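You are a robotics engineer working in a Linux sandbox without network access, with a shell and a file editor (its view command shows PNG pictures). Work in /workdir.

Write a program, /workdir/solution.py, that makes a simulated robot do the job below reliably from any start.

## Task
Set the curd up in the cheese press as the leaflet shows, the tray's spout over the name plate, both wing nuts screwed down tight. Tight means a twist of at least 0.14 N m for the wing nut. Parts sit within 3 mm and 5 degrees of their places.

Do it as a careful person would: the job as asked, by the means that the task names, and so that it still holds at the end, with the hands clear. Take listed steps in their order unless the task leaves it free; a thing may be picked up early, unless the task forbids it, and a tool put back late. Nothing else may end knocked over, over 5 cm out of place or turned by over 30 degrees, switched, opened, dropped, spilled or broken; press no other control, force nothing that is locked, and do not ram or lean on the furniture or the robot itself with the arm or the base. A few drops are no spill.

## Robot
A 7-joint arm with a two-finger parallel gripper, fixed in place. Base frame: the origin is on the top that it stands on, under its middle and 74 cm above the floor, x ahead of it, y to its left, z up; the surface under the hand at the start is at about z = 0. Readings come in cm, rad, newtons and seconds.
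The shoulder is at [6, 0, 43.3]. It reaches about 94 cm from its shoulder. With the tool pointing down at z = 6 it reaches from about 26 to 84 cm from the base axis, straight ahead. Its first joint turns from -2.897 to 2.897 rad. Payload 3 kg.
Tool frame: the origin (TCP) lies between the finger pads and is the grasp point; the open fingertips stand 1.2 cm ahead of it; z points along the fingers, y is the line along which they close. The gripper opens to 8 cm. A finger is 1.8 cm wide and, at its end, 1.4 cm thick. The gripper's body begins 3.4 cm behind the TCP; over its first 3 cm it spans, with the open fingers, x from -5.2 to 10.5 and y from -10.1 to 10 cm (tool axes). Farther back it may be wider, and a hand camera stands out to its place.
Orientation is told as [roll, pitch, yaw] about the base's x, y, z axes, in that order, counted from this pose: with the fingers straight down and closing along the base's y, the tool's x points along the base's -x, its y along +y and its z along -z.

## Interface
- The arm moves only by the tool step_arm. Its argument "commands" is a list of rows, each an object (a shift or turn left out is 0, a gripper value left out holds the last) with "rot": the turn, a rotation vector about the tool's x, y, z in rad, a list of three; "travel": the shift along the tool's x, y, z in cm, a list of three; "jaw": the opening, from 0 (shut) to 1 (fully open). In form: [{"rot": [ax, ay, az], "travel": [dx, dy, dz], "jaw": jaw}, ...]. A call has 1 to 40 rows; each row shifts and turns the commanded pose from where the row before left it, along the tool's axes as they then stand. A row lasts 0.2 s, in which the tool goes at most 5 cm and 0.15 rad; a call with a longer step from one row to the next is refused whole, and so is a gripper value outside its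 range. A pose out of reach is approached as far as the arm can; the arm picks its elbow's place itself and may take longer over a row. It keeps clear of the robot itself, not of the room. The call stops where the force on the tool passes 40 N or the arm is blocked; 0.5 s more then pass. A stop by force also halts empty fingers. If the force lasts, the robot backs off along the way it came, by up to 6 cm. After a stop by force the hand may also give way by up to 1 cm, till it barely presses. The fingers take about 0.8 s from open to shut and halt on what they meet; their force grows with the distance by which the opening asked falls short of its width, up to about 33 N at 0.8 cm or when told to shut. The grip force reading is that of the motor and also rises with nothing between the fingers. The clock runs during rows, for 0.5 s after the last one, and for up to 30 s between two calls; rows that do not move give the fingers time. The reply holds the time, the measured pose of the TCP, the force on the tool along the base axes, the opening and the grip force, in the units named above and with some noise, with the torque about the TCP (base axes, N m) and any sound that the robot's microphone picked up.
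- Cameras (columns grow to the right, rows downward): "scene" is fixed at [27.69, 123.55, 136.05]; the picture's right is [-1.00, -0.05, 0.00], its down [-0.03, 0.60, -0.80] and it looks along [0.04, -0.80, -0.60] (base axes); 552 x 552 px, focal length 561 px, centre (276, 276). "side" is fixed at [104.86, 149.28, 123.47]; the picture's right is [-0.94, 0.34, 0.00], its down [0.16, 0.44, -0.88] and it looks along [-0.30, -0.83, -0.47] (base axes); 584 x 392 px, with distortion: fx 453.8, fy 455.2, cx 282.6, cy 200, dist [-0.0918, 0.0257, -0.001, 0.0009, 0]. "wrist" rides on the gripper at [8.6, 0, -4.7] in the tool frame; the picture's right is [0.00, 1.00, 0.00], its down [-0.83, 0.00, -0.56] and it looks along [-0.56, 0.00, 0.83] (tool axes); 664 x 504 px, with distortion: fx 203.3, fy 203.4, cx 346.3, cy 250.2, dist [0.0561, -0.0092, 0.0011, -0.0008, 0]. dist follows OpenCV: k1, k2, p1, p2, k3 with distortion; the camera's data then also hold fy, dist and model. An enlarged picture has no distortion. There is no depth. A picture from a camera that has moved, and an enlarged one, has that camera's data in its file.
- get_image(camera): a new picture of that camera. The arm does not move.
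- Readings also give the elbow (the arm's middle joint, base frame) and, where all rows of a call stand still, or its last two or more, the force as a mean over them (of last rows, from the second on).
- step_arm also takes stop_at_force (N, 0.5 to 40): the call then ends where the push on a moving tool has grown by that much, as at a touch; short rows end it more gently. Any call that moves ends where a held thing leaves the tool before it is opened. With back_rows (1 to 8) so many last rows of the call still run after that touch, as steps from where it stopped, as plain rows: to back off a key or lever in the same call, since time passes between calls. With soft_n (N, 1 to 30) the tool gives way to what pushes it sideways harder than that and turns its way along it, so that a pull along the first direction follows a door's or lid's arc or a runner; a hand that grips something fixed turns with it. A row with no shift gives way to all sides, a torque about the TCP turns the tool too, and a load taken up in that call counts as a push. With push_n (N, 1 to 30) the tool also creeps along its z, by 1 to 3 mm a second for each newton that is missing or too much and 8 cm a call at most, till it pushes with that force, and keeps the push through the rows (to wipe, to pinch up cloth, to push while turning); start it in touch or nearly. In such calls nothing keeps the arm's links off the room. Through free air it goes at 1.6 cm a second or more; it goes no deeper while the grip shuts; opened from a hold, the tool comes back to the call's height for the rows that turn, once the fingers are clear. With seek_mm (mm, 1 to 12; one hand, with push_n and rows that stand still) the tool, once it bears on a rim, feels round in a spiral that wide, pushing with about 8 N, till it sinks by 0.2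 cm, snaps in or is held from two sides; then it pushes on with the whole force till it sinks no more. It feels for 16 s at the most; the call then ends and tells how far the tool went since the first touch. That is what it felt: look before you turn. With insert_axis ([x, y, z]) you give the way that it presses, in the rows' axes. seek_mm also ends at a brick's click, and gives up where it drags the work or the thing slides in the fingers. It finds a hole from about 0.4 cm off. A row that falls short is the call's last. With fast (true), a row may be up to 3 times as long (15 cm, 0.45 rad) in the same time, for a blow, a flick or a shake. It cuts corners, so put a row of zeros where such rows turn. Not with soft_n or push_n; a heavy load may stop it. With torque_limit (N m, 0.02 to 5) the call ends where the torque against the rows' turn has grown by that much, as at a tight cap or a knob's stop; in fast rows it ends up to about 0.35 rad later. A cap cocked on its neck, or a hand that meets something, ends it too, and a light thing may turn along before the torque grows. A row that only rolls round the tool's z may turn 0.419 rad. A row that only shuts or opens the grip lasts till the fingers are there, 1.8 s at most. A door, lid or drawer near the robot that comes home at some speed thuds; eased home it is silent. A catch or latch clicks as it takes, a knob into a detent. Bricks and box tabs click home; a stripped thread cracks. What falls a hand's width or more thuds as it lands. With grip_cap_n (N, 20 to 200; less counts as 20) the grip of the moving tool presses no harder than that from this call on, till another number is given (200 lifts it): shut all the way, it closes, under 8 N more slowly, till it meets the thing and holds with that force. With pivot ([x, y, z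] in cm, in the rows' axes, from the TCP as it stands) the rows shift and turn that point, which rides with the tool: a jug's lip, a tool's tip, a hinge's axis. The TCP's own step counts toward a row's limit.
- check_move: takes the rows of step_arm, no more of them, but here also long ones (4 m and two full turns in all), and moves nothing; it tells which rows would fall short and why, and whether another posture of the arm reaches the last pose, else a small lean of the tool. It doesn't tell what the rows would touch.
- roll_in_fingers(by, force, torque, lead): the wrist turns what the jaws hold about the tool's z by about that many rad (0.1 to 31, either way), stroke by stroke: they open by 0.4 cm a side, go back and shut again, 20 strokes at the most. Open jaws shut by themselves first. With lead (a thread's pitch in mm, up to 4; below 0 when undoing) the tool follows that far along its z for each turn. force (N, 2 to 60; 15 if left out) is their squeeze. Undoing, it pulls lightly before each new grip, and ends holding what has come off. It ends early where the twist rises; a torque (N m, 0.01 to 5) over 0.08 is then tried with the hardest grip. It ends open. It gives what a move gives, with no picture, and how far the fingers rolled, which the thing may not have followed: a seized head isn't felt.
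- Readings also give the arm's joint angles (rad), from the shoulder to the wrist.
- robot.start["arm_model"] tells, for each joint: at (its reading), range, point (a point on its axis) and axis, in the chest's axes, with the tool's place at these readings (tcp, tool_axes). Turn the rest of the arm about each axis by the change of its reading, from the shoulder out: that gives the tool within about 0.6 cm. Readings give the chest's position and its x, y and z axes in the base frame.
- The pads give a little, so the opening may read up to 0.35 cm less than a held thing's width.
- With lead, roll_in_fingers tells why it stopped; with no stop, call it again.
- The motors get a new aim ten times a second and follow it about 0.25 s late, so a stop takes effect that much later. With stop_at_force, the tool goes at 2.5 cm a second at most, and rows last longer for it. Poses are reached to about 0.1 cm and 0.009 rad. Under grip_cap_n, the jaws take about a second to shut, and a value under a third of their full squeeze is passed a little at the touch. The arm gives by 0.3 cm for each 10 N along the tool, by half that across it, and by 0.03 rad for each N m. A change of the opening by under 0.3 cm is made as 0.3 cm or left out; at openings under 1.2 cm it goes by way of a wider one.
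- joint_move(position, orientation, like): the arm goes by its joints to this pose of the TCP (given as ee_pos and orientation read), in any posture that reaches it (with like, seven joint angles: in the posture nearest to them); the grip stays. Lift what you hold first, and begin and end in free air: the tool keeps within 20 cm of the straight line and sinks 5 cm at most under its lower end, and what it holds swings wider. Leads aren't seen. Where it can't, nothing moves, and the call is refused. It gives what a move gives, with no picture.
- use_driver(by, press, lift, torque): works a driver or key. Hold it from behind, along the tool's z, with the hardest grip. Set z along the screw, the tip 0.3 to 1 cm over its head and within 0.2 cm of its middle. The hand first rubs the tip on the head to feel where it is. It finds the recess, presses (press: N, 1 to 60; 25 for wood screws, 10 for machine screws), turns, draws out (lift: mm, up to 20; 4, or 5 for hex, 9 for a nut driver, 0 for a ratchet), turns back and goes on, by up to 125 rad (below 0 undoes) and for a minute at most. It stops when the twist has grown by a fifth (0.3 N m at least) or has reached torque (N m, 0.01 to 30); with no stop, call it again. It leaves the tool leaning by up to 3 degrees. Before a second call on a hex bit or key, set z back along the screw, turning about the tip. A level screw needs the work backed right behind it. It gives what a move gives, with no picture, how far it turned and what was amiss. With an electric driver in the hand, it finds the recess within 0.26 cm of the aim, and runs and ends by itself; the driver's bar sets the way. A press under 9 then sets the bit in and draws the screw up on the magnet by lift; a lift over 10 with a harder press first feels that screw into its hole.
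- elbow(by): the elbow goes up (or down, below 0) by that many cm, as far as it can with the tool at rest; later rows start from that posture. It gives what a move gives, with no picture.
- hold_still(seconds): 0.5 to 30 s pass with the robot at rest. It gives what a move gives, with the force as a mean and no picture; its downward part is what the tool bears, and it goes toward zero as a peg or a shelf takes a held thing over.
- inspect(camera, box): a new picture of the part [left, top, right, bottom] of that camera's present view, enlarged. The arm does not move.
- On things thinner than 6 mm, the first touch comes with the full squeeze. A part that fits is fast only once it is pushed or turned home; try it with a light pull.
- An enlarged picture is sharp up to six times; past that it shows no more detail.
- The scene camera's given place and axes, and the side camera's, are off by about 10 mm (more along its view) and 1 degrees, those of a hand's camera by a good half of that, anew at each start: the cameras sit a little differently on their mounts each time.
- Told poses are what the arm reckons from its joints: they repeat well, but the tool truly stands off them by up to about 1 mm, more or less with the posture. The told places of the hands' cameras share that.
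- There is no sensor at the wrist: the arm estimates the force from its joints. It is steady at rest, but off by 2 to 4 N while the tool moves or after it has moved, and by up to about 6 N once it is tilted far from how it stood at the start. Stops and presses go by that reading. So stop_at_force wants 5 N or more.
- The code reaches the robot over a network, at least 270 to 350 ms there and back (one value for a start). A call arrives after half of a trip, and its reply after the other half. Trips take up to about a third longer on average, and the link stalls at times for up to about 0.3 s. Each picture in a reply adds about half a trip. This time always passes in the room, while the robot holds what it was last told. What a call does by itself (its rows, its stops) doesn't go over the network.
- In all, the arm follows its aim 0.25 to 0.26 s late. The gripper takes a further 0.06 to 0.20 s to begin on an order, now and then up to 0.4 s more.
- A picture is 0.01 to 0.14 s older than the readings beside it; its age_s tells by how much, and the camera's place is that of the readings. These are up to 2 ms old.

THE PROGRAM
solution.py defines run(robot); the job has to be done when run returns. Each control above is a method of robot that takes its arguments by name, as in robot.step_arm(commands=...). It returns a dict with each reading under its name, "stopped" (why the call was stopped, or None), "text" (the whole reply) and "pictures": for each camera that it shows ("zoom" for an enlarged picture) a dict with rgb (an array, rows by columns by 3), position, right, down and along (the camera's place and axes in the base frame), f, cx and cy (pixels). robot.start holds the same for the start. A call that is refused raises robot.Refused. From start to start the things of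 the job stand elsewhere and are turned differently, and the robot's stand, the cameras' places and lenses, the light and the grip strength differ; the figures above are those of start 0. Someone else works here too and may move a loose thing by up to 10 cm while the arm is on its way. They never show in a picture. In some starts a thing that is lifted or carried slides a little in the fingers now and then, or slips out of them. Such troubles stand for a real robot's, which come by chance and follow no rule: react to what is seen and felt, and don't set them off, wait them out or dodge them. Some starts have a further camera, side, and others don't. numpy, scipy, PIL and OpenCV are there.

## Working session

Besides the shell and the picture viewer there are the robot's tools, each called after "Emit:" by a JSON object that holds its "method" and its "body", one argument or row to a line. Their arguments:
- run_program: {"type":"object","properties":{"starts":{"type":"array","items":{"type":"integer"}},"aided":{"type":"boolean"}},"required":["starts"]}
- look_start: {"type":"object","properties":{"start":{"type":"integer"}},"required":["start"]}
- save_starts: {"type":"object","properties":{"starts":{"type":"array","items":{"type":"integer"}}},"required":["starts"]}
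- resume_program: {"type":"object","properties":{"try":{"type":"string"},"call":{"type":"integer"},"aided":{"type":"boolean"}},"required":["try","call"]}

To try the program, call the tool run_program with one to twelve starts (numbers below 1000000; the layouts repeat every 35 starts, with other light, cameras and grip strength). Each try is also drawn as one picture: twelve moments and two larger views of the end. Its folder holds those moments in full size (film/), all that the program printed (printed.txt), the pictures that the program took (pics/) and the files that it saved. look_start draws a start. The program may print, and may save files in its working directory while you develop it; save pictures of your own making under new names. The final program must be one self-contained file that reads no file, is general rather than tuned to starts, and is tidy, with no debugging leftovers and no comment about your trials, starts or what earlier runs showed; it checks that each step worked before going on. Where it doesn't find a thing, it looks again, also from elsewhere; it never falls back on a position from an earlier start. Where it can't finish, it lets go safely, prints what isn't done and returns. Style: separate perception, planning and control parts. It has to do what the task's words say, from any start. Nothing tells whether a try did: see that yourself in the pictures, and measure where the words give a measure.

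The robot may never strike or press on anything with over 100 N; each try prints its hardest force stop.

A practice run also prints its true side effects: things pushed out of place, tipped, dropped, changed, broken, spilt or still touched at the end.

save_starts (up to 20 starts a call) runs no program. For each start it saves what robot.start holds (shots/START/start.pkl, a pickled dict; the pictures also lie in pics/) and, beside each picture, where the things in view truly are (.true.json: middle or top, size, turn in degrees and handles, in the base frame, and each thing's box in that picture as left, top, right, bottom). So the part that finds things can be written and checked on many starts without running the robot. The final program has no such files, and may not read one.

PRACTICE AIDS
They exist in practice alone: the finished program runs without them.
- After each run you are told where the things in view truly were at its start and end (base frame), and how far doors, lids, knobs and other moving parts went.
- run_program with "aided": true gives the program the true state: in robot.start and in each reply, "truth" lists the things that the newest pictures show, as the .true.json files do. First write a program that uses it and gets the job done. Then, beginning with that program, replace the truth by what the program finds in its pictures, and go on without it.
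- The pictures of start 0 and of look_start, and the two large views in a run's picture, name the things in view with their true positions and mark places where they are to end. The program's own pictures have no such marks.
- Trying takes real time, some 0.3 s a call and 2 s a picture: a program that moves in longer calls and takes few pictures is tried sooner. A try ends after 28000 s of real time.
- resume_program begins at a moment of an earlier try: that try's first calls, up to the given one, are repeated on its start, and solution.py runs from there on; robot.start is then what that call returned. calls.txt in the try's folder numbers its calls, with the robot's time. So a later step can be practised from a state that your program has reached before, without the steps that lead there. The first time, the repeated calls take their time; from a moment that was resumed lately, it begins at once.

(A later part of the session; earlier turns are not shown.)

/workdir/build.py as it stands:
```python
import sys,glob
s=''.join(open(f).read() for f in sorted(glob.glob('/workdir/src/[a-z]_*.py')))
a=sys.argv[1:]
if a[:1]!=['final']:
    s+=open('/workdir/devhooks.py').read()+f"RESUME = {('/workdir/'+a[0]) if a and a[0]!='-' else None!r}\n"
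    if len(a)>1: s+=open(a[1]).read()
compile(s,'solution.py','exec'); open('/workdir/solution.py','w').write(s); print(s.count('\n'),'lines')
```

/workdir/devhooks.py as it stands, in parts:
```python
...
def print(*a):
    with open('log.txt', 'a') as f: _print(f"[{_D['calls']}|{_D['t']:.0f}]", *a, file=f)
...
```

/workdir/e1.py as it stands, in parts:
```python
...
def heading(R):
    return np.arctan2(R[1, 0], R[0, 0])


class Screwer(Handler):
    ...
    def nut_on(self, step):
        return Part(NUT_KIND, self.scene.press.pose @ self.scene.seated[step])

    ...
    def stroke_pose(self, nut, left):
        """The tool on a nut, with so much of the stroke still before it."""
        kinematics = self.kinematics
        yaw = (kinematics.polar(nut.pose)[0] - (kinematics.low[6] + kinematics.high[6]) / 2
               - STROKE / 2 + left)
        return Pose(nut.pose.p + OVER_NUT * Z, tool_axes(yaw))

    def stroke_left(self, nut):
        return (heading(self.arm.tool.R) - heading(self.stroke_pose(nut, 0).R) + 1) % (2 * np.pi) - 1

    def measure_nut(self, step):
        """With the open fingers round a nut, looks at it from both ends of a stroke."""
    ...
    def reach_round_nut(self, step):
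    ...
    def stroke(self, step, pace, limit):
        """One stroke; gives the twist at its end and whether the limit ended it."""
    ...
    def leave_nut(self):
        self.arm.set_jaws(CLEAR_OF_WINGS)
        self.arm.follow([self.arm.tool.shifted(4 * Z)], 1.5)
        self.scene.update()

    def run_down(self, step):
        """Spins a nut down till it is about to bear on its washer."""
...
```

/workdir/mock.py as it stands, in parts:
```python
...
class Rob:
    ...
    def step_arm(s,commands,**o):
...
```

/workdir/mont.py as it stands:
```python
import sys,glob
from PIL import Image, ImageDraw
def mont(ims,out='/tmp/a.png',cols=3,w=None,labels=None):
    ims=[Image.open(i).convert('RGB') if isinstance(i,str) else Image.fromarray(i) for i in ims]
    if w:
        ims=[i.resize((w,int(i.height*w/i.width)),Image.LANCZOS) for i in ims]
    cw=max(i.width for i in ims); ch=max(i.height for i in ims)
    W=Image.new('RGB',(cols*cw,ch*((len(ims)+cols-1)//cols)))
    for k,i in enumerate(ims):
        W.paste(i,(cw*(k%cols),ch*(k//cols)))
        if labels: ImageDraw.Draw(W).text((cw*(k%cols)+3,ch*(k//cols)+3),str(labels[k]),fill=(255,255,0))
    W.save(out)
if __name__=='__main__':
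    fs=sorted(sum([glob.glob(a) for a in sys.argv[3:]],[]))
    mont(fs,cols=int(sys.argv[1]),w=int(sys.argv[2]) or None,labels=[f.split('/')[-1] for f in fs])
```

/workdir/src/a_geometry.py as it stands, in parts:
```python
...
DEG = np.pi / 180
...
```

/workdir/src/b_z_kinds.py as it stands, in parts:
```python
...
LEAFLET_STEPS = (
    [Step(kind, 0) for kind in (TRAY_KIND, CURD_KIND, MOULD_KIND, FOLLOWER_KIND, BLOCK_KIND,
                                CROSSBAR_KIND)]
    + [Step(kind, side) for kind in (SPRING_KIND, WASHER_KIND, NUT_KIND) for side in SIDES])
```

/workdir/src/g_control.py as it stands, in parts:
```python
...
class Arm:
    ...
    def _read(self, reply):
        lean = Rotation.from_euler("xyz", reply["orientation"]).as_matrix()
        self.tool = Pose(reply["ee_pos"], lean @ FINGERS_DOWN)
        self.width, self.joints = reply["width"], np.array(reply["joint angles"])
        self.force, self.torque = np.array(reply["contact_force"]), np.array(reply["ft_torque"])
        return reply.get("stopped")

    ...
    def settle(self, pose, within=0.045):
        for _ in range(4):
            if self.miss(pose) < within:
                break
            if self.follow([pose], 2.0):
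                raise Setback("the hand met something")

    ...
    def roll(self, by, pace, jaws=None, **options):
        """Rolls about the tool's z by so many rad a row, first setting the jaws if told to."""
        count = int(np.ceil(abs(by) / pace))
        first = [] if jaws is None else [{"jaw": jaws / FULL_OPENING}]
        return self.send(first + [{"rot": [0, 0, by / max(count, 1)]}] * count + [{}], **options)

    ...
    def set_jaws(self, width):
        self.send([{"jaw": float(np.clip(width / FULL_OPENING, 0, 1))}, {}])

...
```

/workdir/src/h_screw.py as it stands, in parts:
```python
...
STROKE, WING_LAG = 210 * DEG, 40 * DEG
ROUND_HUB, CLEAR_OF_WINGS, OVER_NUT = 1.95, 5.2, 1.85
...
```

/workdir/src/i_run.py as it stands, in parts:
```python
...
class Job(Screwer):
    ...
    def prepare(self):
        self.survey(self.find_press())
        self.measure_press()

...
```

```bash
cd /workdir; cut -c1-220 runs/014_start0/log.txt; cat runs/014_start0/printed.txt | head; ls runs/014_start0 | head -40
```

```text
[704|0] RUNDOWN -1
[711|1405]   nut -1 z 18.10 d [0.06 0.01 0.  ] dyaw -0 sup 0.91 q [ 0.85  0.37 -0.65  2.37  0.45  0.52 -2.93]
[714|1413]    stroke -1 z 18.07 twist 0.00 False left -0 T -0.06 F [-0.2 -0.4  0. ] w 1.92 gf 0.6
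[717|1421]    stroke -1 z 18.01 twist 0.02 False left -0 T 0.15 F [-1.7 -0.7 -0.3] w 1.92 gf 0.8
[722|1432]    stroke -1 z 17.95 twist -0.03 False left 0 T 0.13 F [-1.  -2.  -0.1] w 1.92 gf 0.1
[725|1441]    stroke -1 z 17.89 twist 0.03 False left 0 T 0.07 F [ 0.6 -0.9  0.4] w 1.92 gf 0.3
[729|1450]    stroke -1 z 17.82 twist 0.01 False left -0 T 0.11 F [-0.4 -0.1 -0.6] w 1.94 gf 0.1
[734|1461]    stroke -1 z 17.76 twist 0.02 False left -0 T -0.01 F [-1.3  0.7 -0.2] w 1.94 gf 0.3
[738|1466]   nut -1 z 17.77 d [ 0.01 -0.01  0.01] dyaw -1 sup 0.82 q [ 0.86  0.39 -0.65  2.36  0.47  0.52 -2.95]
[741|1473]    stroke -1 z 17.71 twist 0.02 False left 0 T -0.01 F [-0.2 -0.1  1.3] w 1.94 gf 0.7
[745|1484]    stroke -1 z 17.64 twist 0.02 False left 0 T 0.18 F [-0.5  0.4  1.8] w 1.97 gf 0.1
[748|1492]    stroke -1 z 17.58 twist 0.02 False left -0 T 0.1 F [ 0.1  0.6 -0.5] w 1.97 gf 0.6
[753|1502]    stroke -1 z 17.52 twist 0.02 False left -0 T 0.01 F [-0.2 -1.7 -0.2] w 1.97 gf 0.3
[757|1512]    stroke -1 z 17.46 twist 0.02 False left -0 T 0.07 F [-0.1  0.1  1.6] w 1.97 gf 0.4
[761|1521]    stroke -1 z 17.39 twist 0.08 False left -0 T 0.17 F [-1.2  0.6  0.3] w 1.94 gf 0.1
[765|1526]   nut -1 z 17.38 d [-0.03 -0.01 -0.01] dyaw -1 sup 0.83 q [ 0.87  0.4  -0.67  2.37  0.51  0.51 -2.98]
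[767|1530] TIGHTEN
[774|1546]   nut -1 z 17.39 d [0.04 0.02 0.01] dyaw -0 sup 0.83 q [ 0.87  0.4  -0.66  2.36  0.5   0.51 -2.98]
[777|1552]      STOP row 11: the held thing left the tool [55.79, 7.77, 19.19] [-0.4, 2.4, -0.6]
[778|1554]    stroke -1 z 17.38 twist 0.32 True left 146 T 0.47 F [-0.4  2.4 -0.6] w 1.85 gf 10.8
[782|1559]   nut -1 z 17.37 d [-0.05  0.01 -0.02] dyaw -2 sup 0.81 q [ 1.38  0.81 -1.17  2.29  1.1   0.84  0.33]
[784|1563] END cpu 4
calls.txt
film
film.png
log.txt
nut_711.pkl
nut_738.pkl
nut_765.pkl
nut_774.pkl
nut_782.pkl
ov_0711_1_nut.jpg
ov_0738_2_nut.jpg
ov_0765_3_nut.jpg
ov_0774_4_nut.jpg
ov_0782_5_nut.jpg
pics
printed.txt
solution.py
state_704.pkl
state_767.pkl
```

```bash
cd /workdir; tail -14 runs/014_start0/calls.txt | cut -c1-400; python3 mont.py 3 500 runs/014_start0/ov_07{65,74,82}* start0/pics/000_scene.png
```

```text
771 1542.2 s step_arm
772 1542.5 s inspect
773 1545.8 s step_arm
774 1546.2 s inspect
775 1548.1 s step_arm
776 1549.1 s step_arm
777 1552.3 s step_arm
778 1553.9 s step_arm
779 1555.8 s step_arm
780 1556.1 s inspect
781 1559.3 s step_arm
782 1559.6 s inspect
783 1561.3 s step_arm
784 1562.8 s step_arm
```

View /tmp/a.png

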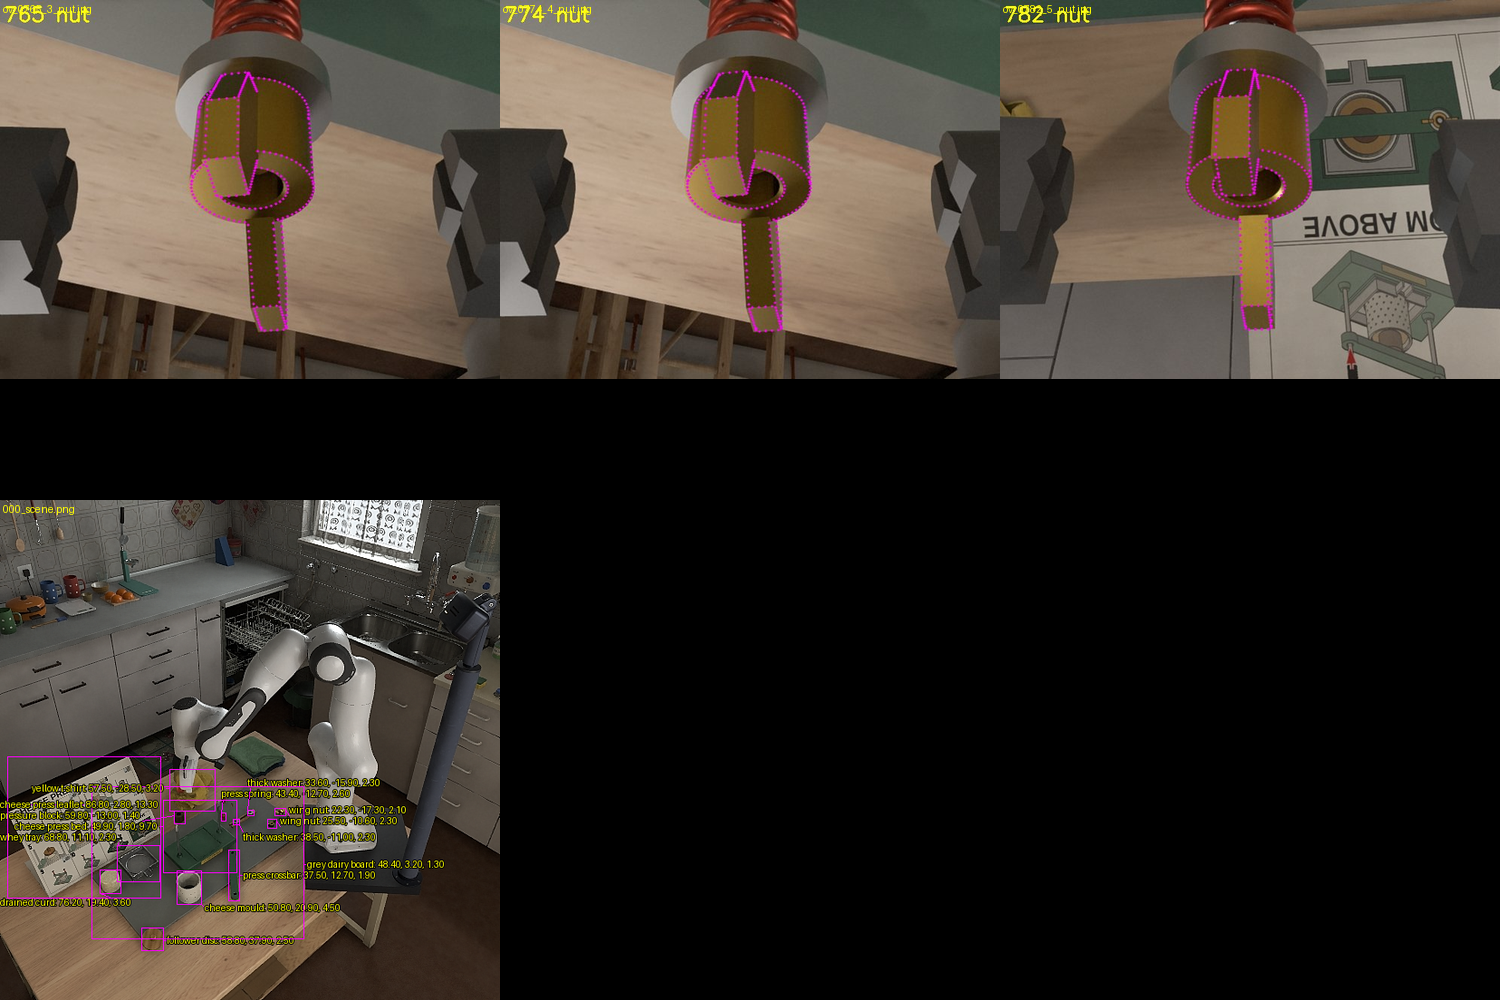

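```bash
cd /workdir; cat > x_screw.py <<'E'
def _run(s):
    s.prepare(); st = LEAFLET_STEPS[-2]; arm = s.arm
    s.run_down(st); s.reach_round_nut(st)
    for rep in range(2):
        nut = s.nut_on(st)
        wings = heading(nut.pose.R) - heading(s.stroke_pose(nut, 0).R)
        left = min((wings - WING_LAG - 0.2) % np.pi + WING_LAG + 0.2, STROKE)
        arm.roll(s.stroke_left(nut) - left, 0.41, CLEAR_OF_WINGS); arm.settle(s.stroke_pose(nut, left), 0.09)
        arm.set_jaws(ROUND_HUB); print('start', left / DEG, arm.torque, arm.width)
        t0 = arm.torque[2]
        for k in range(70):
            r = arm.robot.step_arm(commands=[{'rot': [0, 0, 0.04]}, {}, {}]); arm._read(r)
            print(f"{(left - s.stroke_left(nut)) / DEG:.1f} T {arm.torque} F {arm.force} w {arm.width} gf {r['gripper_force']} {r.get('stopped')}")
            if arm.torque[2] - t0 > (0.25, 0.7)[rep] or s.stroke_left(nut) < 0: break
        print(r['text'])
        arm.set_jaws(CLEAR_OF_WINGS); print('open', arm.torque); s.measure_nut(st)
    s.leave_nut()
Job.run = _run
E
python3 build.py runs/012_start0/state_704.pkl x_screw.py
```

```text
2547 lines
```

Emit:
{"method": "resume_program", "body": {
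  "try": "012_start0",
  "call": 704
}}

```text
start 0: the program ran to its end; ended at 1655 s after 172 calls; force stops 0; side effects: none; picture: runs/015_start0/film.png
truly, at the start (base frame, cm): whey tray middle [68.8, 11.1, 2.3], turned -135.0 degrees; drained curd middle [76.2, 19.4, 3.6], turned -150.0 degrees; cheese mould middle [50.8, 20.9, 4.5], turned 159.0 degrees; follower disc middle [58.8, 37.9, 2.5], turned -91.0 degrees; pressure block middle [59.8, -13.0, 1.4], turned -163.0 degrees; press crossbar middle [37.5, 12.7, 1.9], turned -82.0 degrees; press spring middle [43.4, -12.7, 2.6], turned -99.0 degrees; thick washer middle [38.5, -11.0, 2.3], turned -135.0 degrees; press spring middle [44.0, -22.1, 2.6], turned -79.0 degrees; thick washer middle [33.6, -15.9, 2.3], turned -135.0 degrees; wing nut middle [22.3, -17.3, 2.1], turned 25.0 degrees; wing nut middle [25.5, -10.6, 2.3], turned -135.0 degrees; cheese press bed middle [49.9, 1.8, 9.7], turned -135.0 degrees; grey dairy board middle [48.4, 3.2, 1.3], turned -135.0 degrees; yellow t-shirt middle [57.5, -28.5, 3.2], its own corners (two of the hem, then the upper outer ends) [[53.0, -24.4, 0.2], [57.2, -27.8, 0.1], [52.8, -38.0, 0.1], [59.4, -19.4, 0.1]], the middle of its top edge [62.7, -35.0, 0.3], 19% lying open; cheese press leaflet middle [86.8, 2.8, 13.3], turned -135.0 degrees
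truly, at the end (base frame, cm): whey tray middle [49.0, 2.5, 4.8], turned -135.0 degrees; cheese mould middle [49.9, 1.7, 7.4], turned -96.0 degrees; follower disc middle [49.8, 1.8, 10.5], turned -46.0 degrees; pressure block middle [49.7, 1.8, 11.3], turned 131.0 degrees; press crossbar middle [49.9, 1.7, 13.4], turned -135.0 degrees; press spring middle [43.8, -4.3, 15.5], turned -159.0 degrees; thick washer middle [43.8, -4.2, 17.1], turned -153.0 degrees; press spring middle [55.8, 7.8, 15.5], turned -156.0 degrees; thick washer middle [55.8, 7.8, 17.1], turned -1.0 degrees; wing nut middle [56.1, 25.2, 2.0], turned -48.0 degrees; wing nut middle [55.9, 7.8, 19.1], turned -142.0 degrees; cheese press bed middle [49.8, 1.8, 9.7], turned -135.0 degrees; grey dairy board middle [48.4, 3.2, 1.3], turned -135.0 degrees; cheese press leaflet middle [86.8, 2.8, 13.3], turned -135.0 degrees; yellow t-shirt middle [57.5, -28.5, 3.2], its own corners (two of the hem, then the upper outer ends) [[53.0, -24.4, 0.2], [57.2, -27.8, 0.1], [52.8, -38.0, 0.1], [59.4, -19.4, 0.1]], the middle of its top edge [62.7, -35.0, 0.3], 19% lying open
```

```bash
cd /workdir; tail -n +15 runs/015_start0/log.txt | cut -c1-200
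```

```text
[739|1459] 16.1 T [-0.08 -0.04 -0.02] F [-0.5  0.8  0.4] w 1.92 gf 0.1 None
[740|1461] 18.1 T [-0.07  0.03 -0.03] F [ 0.1  0.5 -0.2] w 1.92 gf 0.1 None
[741|1462] 20.2 T [-0.12  0.05 -0.04] F [-0.4  1.2  0.9] w 1.92 gf 0.1 None
[742|1464] 22.6 T [-0.01 -0.04 -0.09] F [-0.6  1.2  0.6] w 1.92 gf 0.1 None
[743|1465] 25.0 T [0.07 0.17 0.02] F [0.  0.4 0.6] w 1.92 gf 0.0 None
[744|1466] 27.3 T [ 0.04 -0.03  0.09] F [-1.   0.1  0.1] w 1.92 gf 0.0 None
[745|1468] 29.6 T [ 0.   -0.11  0.12] F [-0.3  0.4  0.5] w 1.92 gf 0.0 None
[746|1469] 31.9 T [-0.07 -0.09  0.2 ] F [0.4 0.5 1.1] w 1.92 gf 0.0 None
[747|1471] 34.2 T [-0.05 -0.06  0.27] F [-0.1 -0.1  0.3] w 1.92 gf 0.0 None
[748|1472] 36.6 T [-0.15  0.01  0.11] F [0.4 0.4 0.8] w 1.92 gf 0.0 None
[749|1474] 38.8 T [-0.18 -0.1   0.21] F [-0.3  0.8  0.7] w 1.92 gf 0.4 None
[750|1475] 41.0 T [-0.04 -0.23  0.14] F [-1.   0.3  0.1] w 1.92 gf 0.5 None
[751|1476] 43.2 T [-0.06 -0.14  0.13] F [-0.2  0.8  0.5] w 1.92 gf 0.9 None
[752|1478] 45.8 T [-0.13 -0.24  0.25] F [-0.3 -0.1  0.1] w 1.92 gf 0.4 None
[753|1479] 47.9 T [-0.08 -0.14  0.15] F [ 0.3 -0.3  0.9] w 1.92 gf 1.2 None
[754|1481] 50.1 T [-0.14 -0.16  0.05] F [-0.3  0.5  0.8] w 1.94 gf 0.8 None
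[755|1482] 52.8 T [-0.15 -0.29  0.13] F [-0.7  0.5  1. ] w 1.94 gf 0.7 None
[756|1484] 55.0 T [-0.1  -0.28  0.08] F [-0.2 -0.4 -0.2] w 1.94 gf 1.3 None
[757|1485] 57.0 T [-0.05 -0.25  0.05] F [-0.5 -0.6  0.8] w 1.94 gf 0.8 None
[758|1486] 59.3 T [-0.12 -0.28  0.02] F [-0.6 -0.1  1.5] w 1.92 gf 0.7 None
[759|1488] 61.5 T [-0.05 -0.3  -0.01] F [-1.  -0.2  0.2] w 1.92 gf 0.5 None
[760|1489] 64.2 T [-0.02 -0.21  0.03] F [ 0.1 -0.9  0.5] w 1.92 gf 0.8 None
[761|1491] 66.2 T [-0.06 -0.16  0.02] F [ 0.3 -0.2  0.3] w 1.92 gf 0.6 None
[762|1492] 68.6 T [ 0.   -0.23  0.06] F [-0.8 -0.3 -0.3] w 1.92 gf 1.0 None
[763|1494] 70.8 T [-0.14 -0.15  0.15] F [ 0.1  0.  -0.3] w 1.92 gf 0.5 None
[764|1495] 72.9 T [-0.1  -0.08  0.08] F [-0.1  0.4  0.3] w 1.92 gf 1.1 None
[765|1496] 75.6 T [-0.11 -0.02  0.2 ] F [ 0.2  0.8 -0.3] w 1.92 gf 1.0 None
[766|1498] 77.9 T [ 0.09 -0.14  0.14] F [-0.8 -0.2  0.1] w 1.92 gf 0.9 None
[767|1499] 79.9 T [ 0.01 -0.07  0.05] F [-0.8  0.3 -0.6] w 1.92 gf 0.4 None
[768|1501] 82.2 T [-0.09  0.03 -0.01] F [-0.5  0.3  0.5] w 1.92 gf 0.9 None
[769|1502] 84.4 T [-0.15 -0.04  0.  ] F [-0.8  0.3  0.6] w 1.92 gf 0.7 None
[770|1503] 87.0 T [-0.33 -0.23 -0.15] F [-1.5  1.4  1. ] w 1.92 gf 1.0 None
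[771|1505] 89.3 T [-0.23 -0.16  0.02] F [-1.3  0.9  1. ] w 1.92 gf 1.2 None
[772|1506] 91.3 T [-0.12 -0.24 -0.04] F [-1.3  1.2  0.5] w 1.92 gf 0.8 None
[773|1508] 93.6 T [-0.14 -0.04 -0.03] F [-0.4  1.9  0.3] w 1.92 gf 0.9 None
[774|1509] 96.3 T [-0.06 -0.17 -0.13] F [-1.8  0.3  0.3] w 1.92 gf 1.4 None
[775|1510] 98.4 T [-0.01 -0.16 -0.09] F [-2.   0.3  0.1] w 1.92 gf 0.7 None
[776|1512] 100.7 T [0.02 0.06 0.01] F [-0.5 -0.3  0.4] w 1.92 gf 0.7 None
[777|1513] 102.8 T [-0.12  0.12  0.1 ] F [-0.1  0.5  1. ] w 1.92 gf 0.6 None
[778|1515] 105.0 T [-0.23  0.07  0.11] F [-0.5  1.2  0.9] w 1.92 gf 1.0 None
[779|1516] 107.7 T [-0.14 -0.09  0.18] F [-1.1  0.9 -0.3] w 1.92 gf 0.7 None
[780|1518] 110.0 T [ 0.05 -0.06  0.18] F [-0.4 -0.5  0.3] w 1.94 gf 0.5 None
[781|1519] 111.9 T [0.06 0.   0.15] F [-0.3  0.1  0.9] w 1.92 gf 1.3 None
[782|1520] 114.2 T [0.11 0.07 0.22] F [-0.2 -0.1  0.6] w 1.92 gf 1.1 None
[783|1522] 116.9 T [0.31 0.05 0.2 ] F [-0.4 -1.4  0.4] w 1.92 gf 0.8 None
[784|1523] 119.1 T [ 0.27 -0.02  0.29] F [-0.6 -1.2  0.4] w 1.92 gf 0.8 None
[785|1525] 121.4 T [ 0.2  -0.05  0.27] F [-0.4 -0.9  0.4] w 1.92 gf 0.7 None
[786|1526] 123.5 T [ 0.05 -0.17  0.24] F [-1.5 -0.1  1.7] w 1.92 gf 0.8 None
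[787|1528] 125.7 T [ 0.09 -0.16  0.12] F [-1.5 -0.2  2.1] w 1.92 gf 1.3 None
[788|1529] 128.4 T [ 0.02 -0.05  0.1 ] F [-1.2  0.5  1.4] w 1.92 gf 0.8 None
[789|1530] 130.5 T [ 0.09 -0.19  0.05] F [-1.9  0.1 -0.1] w 1.92 gf 1.2 None
[790|1532] 132.9 T [ 0.03 -0.04  0.02] F [-0.1  0.   0.6] w 1.92 gf 1.0 None
[791|1533] 135.0 T [ 0.16 -0.16 -0.04] F [-1.6 -0.5  1.3] w 1.92 gf 0.6 None
[792|1535] 137.1 T [ 0.15  0.03 -0.01] F [-0.5 -0.1  0.6] w 1.92 gf 0.9 None
[792|1535] time: 1534.7
ee_pos: [55.74, 7.79, 19.85]
orientation: [0.0, 0.002, -0.923]
contact_force: [-0.5, -0.1, 0.6]
mean force: [-0.5, -0.1, 0.66]
ft_torque: [0.15, 0.03, -0.01]
width: 1.92
gripper_force: 0.9
joint angles: [1.389, 0.798, -1.189, 2.295, 1.093, 0.848, 0.36]
elbow: [18.0, 23.0, 63.19]
joints allow a turn about the tool's z of: [1.745, -5.411]
chest position: [0.01, -0.0, 43.31]
chest axes: [[1.0, 0.0, 0.0], [0.0, 1.0, 0.0], [0.0, 0.0, 1.0]]
[793|1536] open [ 0.12  0.01 -0.03]
[797|1541]   nut -1 z 17.96 d [ 0.01  0.   -0.04] dyaw 82 sup 0.85 q [ 0.88  0.38 -0.67  2.37  0.49  0.52 -2.96]
[799|1545] start 210.0 [-0.04  0.06 -0.04] 1.92
[800|1547] 2.4 T [-0.01  0.05  0.  ] F [-0.7  0.6  0.3] w 1.92 gf 0.1 None
[801|1548] 4.7 T [ 0.04 -0.15 -0.07] F [-1.   0.2  0.2] w 1.92 gf 0.0 None
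[802|1549] 7.0 T [ 0.    0.01 -0.05] F [0.4 1.1 0.3] w 1.92 gf 0.0 None
[803|1551] 9.2 T [-0.02  0.02 -0.01] F [0.4 0.7 1.4] w 1.92 gf 0.2 None
[804|1552] 11.4 T [ 0.04 -0.18 -0.05] F [-0.6  1.1 -0.2] w 1.92 gf 0.0 None
[805|1554] 13.6 T [ 0.14 -0.31  0.11] F [-1.5  0.4  0.5] w 1.92 gf 0.0 None
[806|1555] 16.0 T [ 0.33 -0.4   0.05] F [-1.2 -0.7 -0.2] w 1.92 gf 0.0 None
[807|1556] 18.4 T [ 0.18 -0.23  0.03] F [-0.7  0.2 -0.7] w 1.92 gf 0.0 None
[808|1558] 20.6 T [ 0.17 -0.08  0.17] F [0.2 0.2 0.5] w 1.92 gf 0.1 None
[809|1559] 22.8 T [ 0.04 -0.14  0.2 ] F [-0.5  0.3  0.3] w 1.92 gf 0.1 None
[810|1561] 25.0 T [-0.05 -0.17  0.15] F [-0.7 -0.1  0.8] w 1.92 gf 0.0 None
[811|1562] 27.4 T [ 0.06 -0.16  0.05] F [-0.6 -0.3  0.1] w 1.92 gf 0.1 None
[812|1564] 29.7 T [ 0.1  -0.12 -0.06] F [-0.9 -0.1  0.2] w 1.92 gf 0.0 None
[813|1565] 31.9 T [ 0.03 -0.14  0.06] F [-1.3  1.4 -0.4] w 1.94 gf 0.4 None
[814|1566] 34.1 T [ 0.02 -0.02  0.06] F [-0.6  0.2 -0.8] w 1.94 gf 0.8 None
[815|1568] 36.8 T [ 0.1  -0.06 -0.04] F [-0.5  0.3 -0.8] w 1.94 gf 0.5 None
[816|1569] 38.7 T [ 0.05 -0.08 -0.12] F [ 0.4 -0.2 -1. ] w 1.94 gf 0.7 None
[817|1571] 41.1 T [ 0.14 -0.11 -0.03] F [ 0.  -0.2  0.5] w 1.94 gf 0.5 None
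[818|1572] 43.7 T [ 0.13 -0.17 -0.08] F [-0.9 -0.2 -0.3] w 1.94 gf 0.6 None
[819|1574] 46.0 T [ 0.17 -0.19 -0.04] F [-0.9  0.  -0.8] w 1.94 gf 1.3 None
[820|1575] 48.2 T [ 0.15 -0.15  0.07] F [-1.1  0.3 -1.1] w 1.94 gf 0.5 None
[821|1576] 50.2 T [0.17 0.06 0.11] F [-0.3 -0.3 -0.4] w 1.94 gf 0.5 None
[822|1578] 52.5 T [0.18 0.1  0.2 ] F [ 0.2 -0.2  0.3] w 1.94 gf 1.1 None
[823|1579] 55.1 T [0.22 0.1  0.16] F [-0.7 -0.1  0.6] w 1.94 gf 0.6 None
[824|1581] 57.3 T [ 0.31 -0.07  0.27] F [-1.6  0.  -0.1] w 1.94 gf 1.0 None
[825|1582] 59.7 T [0.26 0.14 0.35] F [-0.5 -0.2 -0.1] w 1.94 gf 0.9 None
[826|1584] 61.6 T [0.26 0.08 0.27] F [-0.8 -0.4  0.1] w 1.94 gf 0.5 None
[827|1585] 63.9 T [0.2  0.15 0.3 ] F [ 0.5 -1.1  0.6] w 1.94 gf 0.0 None
[828|1586] 66.6 T [0.04 0.06 0.25] F [ 0.2 -0.5 -0.5] w 1.94 gf 1.1 None
[829|1588] 68.9 T [0.03 0.07 0.2 ] F [ 0.1 -0.8  0.3] w 1.94 gf 0.7 None
[830|1589] 70.8 T [0.08 0.07 0.21] F [-0.3 -0.6  0.5] w 1.94 gf 0.3 None
[831|1591] 73.1 T [-0.2   0.11  0.23] F [-0.2  1.3 -0.1] w 1.94 gf 0.3 None
[832|1592] 75.8 T [-0.25  0.18  0.26] F [0.7 1.7 0.4] w 1.94 gf 0.8 None
[833|1594] 78.1 T [-0.1   0.11  0.11] F [0.9 1.  1. ] w 1.94 gf 0.4 None
[834|1595] 80.2 T [0.07 0.04 0.15] F [0.3 0.  0.1] w 1.94 gf 0.6 None
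[835|1596] 82.5 T [0.1  0.04 0.11] F [-0.3 -0.9  0.7] w 1.94 gf 0.8 None
[836|1598] 84.7 T [ 0.05 -0.12  0.07] F [ 0.1 -1.1  1.3] w 1.94 gf 1.0 None
[837|1599] 86.8 T [-0.08 -0.07 -0.01] F [ 0.7 -0.2  0.6] w 1.97 gf 1.1 None
[838|1601] 89.4 T [-0.05 -0.06  0.05] F [-0.3  0.7  0.2] w 1.94 gf 0.7 None
[839|1602] 91.6 T [-0.12 -0.03  0.08] F [0.3 0.2 0.9] w 1.97 gf 0.7 None
[840|1604] 94.0 T [-0.04 -0.14  0.01] F [-0.4  0.  -0.2] w 1.97 gf 0.4 None
[841|1605] 96.1 T [-0.1  -0.12  0.12] F [ 0.1  1.2 -0.2] w 1.94 gf 0.6 None
[842|1606] 98.3 T [-0.14 -0.18  0.15] F [-0.6  1.7  0. ] w 1.97 gf 0.8 None
[843|1608] 100.5 T [-0.22 -0.15  0.21] F [-0.7  1.8  0.4] w 1.94 gf 0.7 None
[844|1609] 103.0 T [-0.14 -0.13  0.11] F [-0.8  0.7  0.8] w 1.94 gf 1.1 None
[845|1610] 105.3 T [-0.06 -0.1   0.26] F [-0.5  0.6  0.7] w 1.94 gf 0.7 None
[846|1612] 107.5 T [-0.01 -0.02  0.28] F [-0.2 -0.3  0.9] w 1.94 gf 0.4 None
[847|1613] 110.1 T [0.09 0.03 0.2 ] F [ 0.9 -1.6  1.1] w 1.97 gf 0.6 None
[848|1615] 112.2 T [-0.1  -0.12  0.  ] F [-0.4 -0.7  0.9] w 1.97 gf 1.3 None
[849|1616] 114.5 T [-0.23  0.02  0.04] F [0.6 0.6 0.6] w 1.94 gf 0.8 None
[850|1618] 116.7 T [-0.26 -0.09  0.11] F [-0.3  0.1  0.4] w 1.97 gf 1.2 None
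[851|1619] 118.9 T [-0.23 -0.14  0.1 ] F [-0.5  0.1 -0.5] w 1.97 gf 1.1 None
[852|1620] 121.5 T [-0.09  0.02  0.03] F [ 0.1 -0.7 -1.1] w 1.97 gf 0.6 None
[853|1622] 123.5 T [-0.19 -0.01 -0.01] F [ 0.   0.4 -0.2] w 1.97 gf 1.0 None
[854|1623] 125.8 T [-0.18 -0.04  0.  ] F [-0.2  0.5 -0.2] w 1.97 gf 0.6 None
[855|1625] 128.1 T [-0.13 -0.05  0.02] F [-0.4  1.2 -0.8] w 1.97 gf 0.9 None
[856|1626] 130.3 T [-0.1  -0.2   0.06] F [-1.   0.8 -0.5] w 1.97 gf 1.0 None
[857|1628] 133.0 T [-0.1  -0.03  0.16] F [-0.1  0.4  0.1] w 1.94 gf 0.5 None
[858|1629] 135.0 T [-0.06  0.06  0.11] F [ 1.1 -0.3 -0.2] w 1.97 gf 1.2 None
[859|1630] 137.3 T [-0.02  0.08  0.05] F [ 0.  -0.2  0.3] w 1.97 gf 1.2 None
[860|1632] 139.9 T [-0.09 -0.03  0.1 ] F [-1.   0.1 -0.9] w 1.97 gf 0.8 None
[861|1633] 142.1 T [-0.05 -0.05 -0.04] F [-0.7  0.9 -0.6] w 1.97 gf 1.0 None
[862|1635] 144.4 T [-0.08  0.04  0.05] F [-0.2  1.  -0.8] w 1.97 gf 0.7 None
[863|1636] 146.4 T [-0.03  0.1  -0.01] F [ 0.6  0.1 -0.9] w 1.94 gf 0.5 None
[864|1638] 148.7 T [-0.03 -0.12 -0.02] F [-0.7  0.6 -0.5] w 1.94 gf 0.9 None
[865|1639] 150.9 T [-0.07 -0.14 -0.02] F [-0.6  1.1  0.6] w 1.94 gf 0.9 None
[866|1640] 153.5 T [-0.15  0.01  0.02] F [-0.1  1.1  0.7] w 1.94 gf 0.6 None
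[867|1642] 155.5 T [-0.07 -0.06 -0.03] F [-0.7  0.6  1. ] w 1.94 gf 0.5 None
[868|1643] 157.8 T [0.01 0.04 0.02] F [0.6 1.  0.7] w 1.94 gf 0.8 None
[869|1645] 160.5 T [-0.16  0.12  0.16] F [0.5 0.7 0.7] w 1.94 gf 0.5 None
[869|1645] time: 1644.7
ee_pos: [55.8, 7.78, 19.8]
orientation: [0.004, -0.002, -0.028]
contact_force: [0.5, 0.7, 0.7]
mean force: [0.49, 0.62, 0.75]
ft_torque: [-0.16, 0.12, 0.16]
width: 1.94
gripper_force: 0.5
joint angles: [1.309, 0.674, -1.096, 2.313, 0.97, 0.74, -0.475]
elbow: [18.92, 20.01, 65.69]
joints allow a turn about the tool's z of: [2.618, -3.665]
chest position: [0.01, -0.0, 43.31]
chest axes: [[1.0, 0.0, 0.0], [0.0, 1.0, 0.0], [0.0, 0.0, 1.0]]
[870|1646] open [-0.18  0.1   0.14]
[874|1652]   nut -1 z 17.88 d [ 0.02  0.   -0.07] dyaw 52 sup 0.89 q [ 0.88  0.38 -0.67  2.37  0.49  0.52 -2.97]
[876|1655] END cpu 3
```

```bash
cd /workdir; head -8 runs/015_start0/log.txt | cut -c1-200; cat > x_screw.py <<'E'
def _run(s):
    s.prepare(); st = LEAFLET_STEPS[-2]; arm = s.arm
    s.reach_round_nut(st)
    while s.scene.seated[st].p[2] > 17.45: s.stroke(st, 0.41, 0.9)
    s.measure_nut(st); n = 0
    for rep in range(3):
        nut = s.nut_on(st)
        wings = heading(nut.pose.R) - heading(s.stroke_pose(nut, 0).R)
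        left = min((wings - WING_LAG - 0.2) % np.pi + WING_LAG + 0.2, STROKE)
        arm.roll(s.stroke_left(nut) - left, 0.41, CLEAR_OF_WINGS); arm.settle(s.stroke_pose(nut, left), 0.09)
        arm.set_jaws(ROUND_HUB); print('start', left / DEG, arm.torque, arm.width); o = ''
        while s.stroke_left(nut) > 0 and n < 16:
            r = arm.robot.step_arm(commands=[{'rot': [0, 0, 0.04 if n else 0.1]}, {}, {}]); arm._read(r)
            n += n > 0 or r['gripper_force'] > 3
            if n: print(f"{(left - s.stroke_left(nut)) / DEG:.1f} T {arm.torque[2]} F {arm.force} w {arm.width} gf {r['gripper_force']} {r.get('stopped')}")
            else: o += f"{(left - s.stroke_left(nut)) / DEG:.0f}:{r['gripper_force']} "
        print(o)
        arm.set_jaws(CLEAR_OF_WINGS); print('open', arm.torque); s.measure_nut(st)
        if n: break
    s.leave_nut()
Job.run = _run
E
python3 build.py runs/012_start0/state_704.pkl x_screw.py
```

```text
[704|0] RUNDOWN -1
[711|1405]   nut -1 z 18.09 d [ 0.05 -0.01 -0.01] dyaw -0 sup 0.91 q [ 0.85  0.37 -0.65  2.37  0.45  0.52 -2.94]
[714|1413]    stroke -1 z 18.07 twist -0.01 False left -0 T -0.01 F [-0.6  0.6  0.3] w 1.92 gf 0.3
[718|1422]    stroke -1 z 18.00 twist -0.02 False left 0 T 0.18 F [-1.1  0.1  0.8] w 1.92 gf 0.1
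[720|1428]      STOP row 7: the torque grew by the amount asked [55.78, 7.79, 19.9] [-0.3, -0.4, 0.7]
[721|1429]    stroke -1 z 17.98 twist 0.00 True left 113 T 0.1 F [-0.3 -0.4  0.7] w 1.92 gf 0.1
[730|1445]   nut -1 z 18.00 d [-0.    0.01  0.02] dyaw -17 sup 0.89 q [ 0.87  0.38 -0.67  2.36  0.49  0.52 -2.97]
[732|1449] start 135.28647755455376 [ 0.11 -0.06  0.26] 1.92
2550 lines
```

Emit:
{"method": "resume_program", "body": {
  "try": "012_start0",
  "call": 704
}}

```text
start 0: the program ran to its end; ended at 1530 s after 61 calls; force stops 0; side effects: none; picture: runs/016_start0/film.png
truly, at the start (base frame, cm): whey tray middle [68.8, 11.1, 2.3], turned -135.0 degrees; drained curd middle [76.2, 19.4, 3.6], turned -150.0 degrees; cheese mould middle [50.8, 20.9, 4.5], turned 159.0 degrees; follower disc middle [58.8, 37.9, 2.5], turned -91.0 degrees; pressure block middle [59.8, -13.0, 1.4], turned -163.0 degrees; press crossbar middle [37.5, 12.7, 1.9], turned -82.0 degrees; press spring middle [43.4, -12.7, 2.6], turned -99.0 degrees; thick washer middle [38.5, -11.0, 2.3], turned -135.0 degrees; press spring middle [44.0, -22.1, 2.6], turned -79.0 degrees; thick washer middle [33.6, -15.9, 2.3], turned -135.0 degrees; wing nut middle [22.3, -17.3, 2.1], turned 25.0 degrees; wing nut middle [25.5, -10.6, 2.3], turned -135.0 degrees; cheese press bed middle [49.9, 1.8, 9.7], turned -135.0 degrees; grey dairy board middle [48.4, 3.2, 1.3], turned -135.0 degrees; yellow t-shirt middle [57.5, -28.5, 3.2], its own corners (two of the hem, then the upper outer ends) [[53.0, -24.4, 0.2], [57.2, -27.8, 0.1], [52.8, -38.0, 0.1], [59.4, -19.4, 0.1]], the middle of its top edge [62.7, -35.0, 0.3], 19% lying open; cheese press leaflet middle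 [86.8, 2.8, 13.3], turned -135.0 degrees
truly, at the end (base frame, cm): whey tray middle [46.9, 3.7, 4.8], turned -131.0 degrees; cheese mould middle [47.8, 3.0, 7.4], turned -92.0 degrees; follower disc middle [47.6, 3.0, 10.5], turned -41.0 degrees; pressure block middle [47.6, 3.0, 11.3], turned 135.0 degrees; press crossbar middle [47.8, 3.0, 13.4], turned -131.0 degrees; press spring middle [42.3, -3.5, 15.5], turned -154.0 degrees; thick washer middle [42.3, -3.5, 17.1], turned -142.0 degrees; press spring middle [53.4, 9.3, 15.5], turned -148.0 degrees; thick washer middle [53.4, 9.4, 17.1], turned 0.0 degrees; wing nut middle [56.0, 25.2, 2.0], turned -48.0 degrees; wing nut middle [53.4, 9.4, 18.5], turned 138.0 degrees; cheese press bed middle [47.9, 3.0, 9.7], turned -131.0 degrees; grey dairy board middle [48.4, 3.2, 1.3], turned -135.0 degrees; cheese press leaflet middle [86.8, 2.8, 13.3], turned -135.0 degrees; yellow t-shirt middle [57.5, -28.5, 3.2], its own corners (two of the hem, then the upper outer ends) [[53.0, -24.4, 0.2], [57.2, -27.8, 0.1], [52.8, -38.0, 0.1], [59.4, -19.4, 0.1]], the middle of its top edge [62.7, -35.0, 0.3], 19% lying open
Setback('the wing nut is not seen on its post')
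```

```bash
cd /workdir; tail -n +11 runs/016_start0/log.txt | cut -c1-330
```

```text
[747|1492]    stroke -1 z 17.50 twist 0.02 False left 0 T 0.01 F [-0.2  0.4 -0.4] w 1.97 gf 0.6
[751|1501]    stroke -1 z 17.44 twist -0.01 False left -1 T -0.02 F [ 0.4 -0.1  0.5] w 1.97 gf 0.2
[754|1509]    stroke -1 z 17.38 twist 0.02 False left 0 T 0.06 F [0.  1.  0.4] w 1.97 gf 0.2
[757|1516]      STOP row 6: the torque grew by the amount asked [55.89, 7.78, 19.3] [4.5, -0.7, 0.0]
[758|1518]    stroke -1 z 17.36 twist 0.31 True left 133 T 0.54 F [ 4.5 -0.7  0. ] w 2.38 gf 16.8
[760|1522]      STOP row 7: the held thing left the tool [56.89, 8.61, 19.88] [8.2, 9.8, -4.5]
[761|1524]    stroke -1 z 17.34 twist -0.23 True left 67 T 0.33 F [ 8.2  9.8 -4.5] w 1.94 gf 0.0
[765|1529] Traceback (most recent call last):
  File "solution.py", line 2526, in _
    try: old(r)
         ~~~^^^
  File "solution.py", line 2384, in run
    Job(robot).run()
    ~~~~~~~~~~~~~~^^
  File "solution.py", line 2534, in _run
    s.measure_nut(st); n = 0
    ~~~~~~~~~~~~~^^^^
  File "solution.py", line 2447, in <lambda>
    new = lambda *a, **k: f(old, *a, **k)
                          ~^^^^^^^^^^^^^^
  File "solution.py", line 2497, in _
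    try: old(s, step)
         ~~~^^^^^^^^^
  File "solution.py", line 2266, in measure_nut
    raise Setback("the wing nut is not seen on its post")
<run_path>.Setback: the wing nut is not seen on its post

[765|1529] END cpu 2
```

```bash
cd /workdir; sed -i 's/while s.scene.seated\[st\].p\[2\] > 17.45/while s.nut_on(st).pose.p[2] > 17.47/' x_screw.py; python3 build.py runs/012_start0/state_704.pkl x_screw.py
```

```text
2550 lines
```

Emit:
{"method": "resume_program", "body": {
  "try": "012_start0",
  "call": 704
}}

```text
start 0: the program ran to its end; ended at 1623 s after 131 calls; force stops 0; side effects: none; picture: runs/017_start0/film.png
truly, at the start (base frame, cm): whey tray middle [68.8, 11.1, 2.3], turned -135.0 degrees; drained curd middle [76.2, 19.4, 3.6], turned -150.0 degrees; cheese mould middle [50.8, 20.9, 4.5], turned 159.0 degrees; follower disc middle [58.8, 37.9, 2.5], turned -91.0 degrees; pressure block middle [59.8, -13.0, 1.4], turned -163.0 degrees; press crossbar middle [37.5, 12.7, 1.9], turned -82.0 degrees; press spring middle [43.4, -12.7, 2.6], turned -99.0 degrees; thick washer middle [38.5, -11.0, 2.3], turned -135.0 degrees; press spring middle [44.0, -22.1, 2.6], turned -79.0 degrees; thick washer middle [33.6, -15.9, 2.3], turned -135.0 degrees; wing nut middle [22.3, -17.3, 2.1], turned 25.0 degrees; wing nut middle [25.5, -10.6, 2.3], turned -135.0 degrees; cheese press bed middle [49.9, 1.8, 9.7], turned -135.0 degrees; grey dairy board middle [48.4, 3.2, 1.3], turned -135.0 degrees; yellow t-shirt middle [57.5, -28.5, 3.2], its own corners (two of the hem, then the upper outer ends) [[53.0, -24.4, 0.2], [57.2, -27.8, 0.1], [52.8, -38.0, 0.1], [59.4, -19.4, 0.1]], the middle of its top edge [62.7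, -35.0, 0.3], 19% lying open; cheese press leaflet middle [86.8, 2.8, 13.3], turned -135.0 degrees
truly, at the end (base frame, cm): whey tray middle [47.9, 3.8, 4.8], turned -150.0 degrees; cheese mould middle [48.5, 2.8, 7.4], turned -110.0 degrees; follower disc middle [48.4, 2.9, 10.5], turned -61.0 degrees; pressure block middle [48.4, 2.9, 11.3], turned 116.0 degrees; press crossbar middle [48.5, 2.8, 13.4], turned -150.0 degrees; press spring middle [41.0, -1.4, 15.5], turned -174.0 degrees; thick washer middle [41.1, -1.3, 17.1], turned -168.0 degrees; press spring middle [55.8, 7.1, 15.5], turned -171.0 degrees; thick washer middle [55.8, 7.1, 17.1], turned -16.0 degrees; wing nut middle [56.1, 25.2, 2.0], turned -48.0 degrees; wing nut middle [55.9, 7.1, 18.5], turned 119.0 degrees; cheese press bed middle [48.5, 2.9, 9.7], turned -150.0 degrees; grey dairy board middle [48.4, 3.2, 1.3], turned -135.0 degrees; cheese press leaflet middle [86.8, 2.8, 13.3], turned -135.0 degrees; yellow t-shirt middle [57.5, -28.5, 3.2], its own corners (two of the hem, then the upper outer ends) [[53.0, -24.4, 0.2], [57.2, -27.8, 0.1], [52.8, -38.0, 0.1], [59.4, -19.4, 0.1]], the middle of its top edge [62.7, -35.0, 0.3], 19% lying open
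Setback('the wing nut is not seen on its post')
```

```bash
cd /workdir; tail -n +11 runs/017_start0/log.txt | cut -c1-330
```

```text
[751|1496]    stroke -1 z 17.51 twist 0.00 False left 0 T 0.1 F [-0.1 -0.4 -0.1] w 1.94 gf 0.4
[755|1505]    stroke -1 z 17.44 twist 0.00 False left -0 T 0.15 F [-1.5  0.8  1.5] w 1.94 gf 0.4
[759|1510]   nut -1 z 17.44 d [ 0.01 -0.    0.  ] dyaw -1 sup 0.83 q [ 0.87  0.4  -0.66  2.36  0.5   0.52 -2.97]
[761|1513] start 210.0 [-0.13 -0.02  0.15] 1.94
[798|1566] 6:0.1 11:0.1 17:0.1 23:0.1 29:0.5 34:0.3 40:0.3 46:0.6 52:0.1 57:0.9 63:0.4 69:0.2 74:0.0 80:0.3 86:1.0 91:1.2 97:0.9 103:0.1 109:0.6 115:0.4 120:0.5 126:0.9 132:0.3 138:0.3 143:0.4 149:0.5 155:0.4 160:1.0 166:0.2 172:0.0 178:0.4 184:0.7 189:0.7 195:0.8 201:0.2 206:1.0 212:0.9 
[799|1568] open [-0.18 -0.04 -0.09]
[803|1573]   nut -1 z 17.39 d [-0.   -0.02 -0.06] dyaw -2 sup 0.85 q [ 0.87  0.4  -0.67  2.36  0.52  0.52 -2.98]
[805|1577] start 210.0 [-0.07 -0.11  0.  ] 1.97
[815|1592] 57.1 T 0.2 F [1.4 0.7 1.5] w 1.73 gf 8.4 None
[816|1593] 59.4 T 0.05 F [-1.3  1.4  1.1] w 2.02 gf 0.1 None
[817|1595] 61.5 T 0.26 F [ 3.   1.  -0.6] w 1.73 gf 10.7 None
[818|1596] 63.3 T 0.56 F [ 2.5 -0.1 -0.3] w 1.8 gf 12.6 None
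[819|1598] 65.1 T 0.67 F [-0.4  2.6 -0.1] w 1.9 gf 14.8 None
[820|1600] 67.2 T 0.98 F [-0.2 -0.5  0.3] w 1.99 gf 32.7 None
[821|1602] 69.1 T 1.16 F [-0.6  2.2  0.4] w 2.11 gf 19.5 None
[822|1603] 71.1 T 1.32 F [-0.2 -1.2  0.1] w 2.23 gf 21.7 None
[823|1605] 73.0 T 1.52 F [-0.7 -1.2  0.5] w 2.35 gf 21.8 None
[824|1606] 75.4 T 1.71 F [-1.1 -0.5  0.2] w 2.54 gf 22.0 None
[825|1608] 76.9 T 2.1 F [-1.7  3.4  0.5] w 2.64 gf 25.3 None
[826|1609] 78.2 T 2.65 F [-0.6 -0.8  0.9] w 2.74 gf 32.5 None
[827|1610] 80.1 T 2.84 F [ 0.3  0.  -1.1] w 2.86 gf 32.8 None
[828|1612] 82.5 T 2.85 F [ 1.1 -4.  -1.3] w 2.98 gf 32.7 None
[829|1613] 84.4 T 3.02 F [ 2.3 -3.4 -2.6] w 3.12 gf 33.0 None
[830|1615] 90.2 T 1.16 F [-4.3 -4.8  0.5] w 2.52 gf 19.6 None
[830|1615] 6:0.0 11:0.0 17:0.1 23:0.0 29:0.1 35:1.1 40:1.0 46:0.0 52:0.5 
[831|1617] open [-0.22 -0.2   0.07]
[835|1623] Traceback (most recent call last):
  File "solution.py", line 2526, in _
    try: old(r)
         ~~~^^^
  File "solution.py", line 2384, in run
    Job(robot).run()
    ~~~~~~~~~~~~~~^^
  File "solution.py", line 2547, in _run
    arm.set_jaws(CLEAR_OF_WINGS); print('open', arm.torque); s.measure_nut(st)
                                                             ~~~~~~~~~~~~~^^^^
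  File "solution.py", line 2447, in <lambda>
    new = lambda *a, **k: f(old, *a, **k)
                          ~^^^^^^^^^^^^^^
  File "solution.py", line 2497, in _
    try: old(s, step)
         ~~~^^^^^^^^^
  File "solution.py", line 2266, in measure_nut
    raise Setback("the wing nut is not seen on its post")
<run_path>.Setback: the wing nut is not seen on its post

[835|1623] END cpu 3
```

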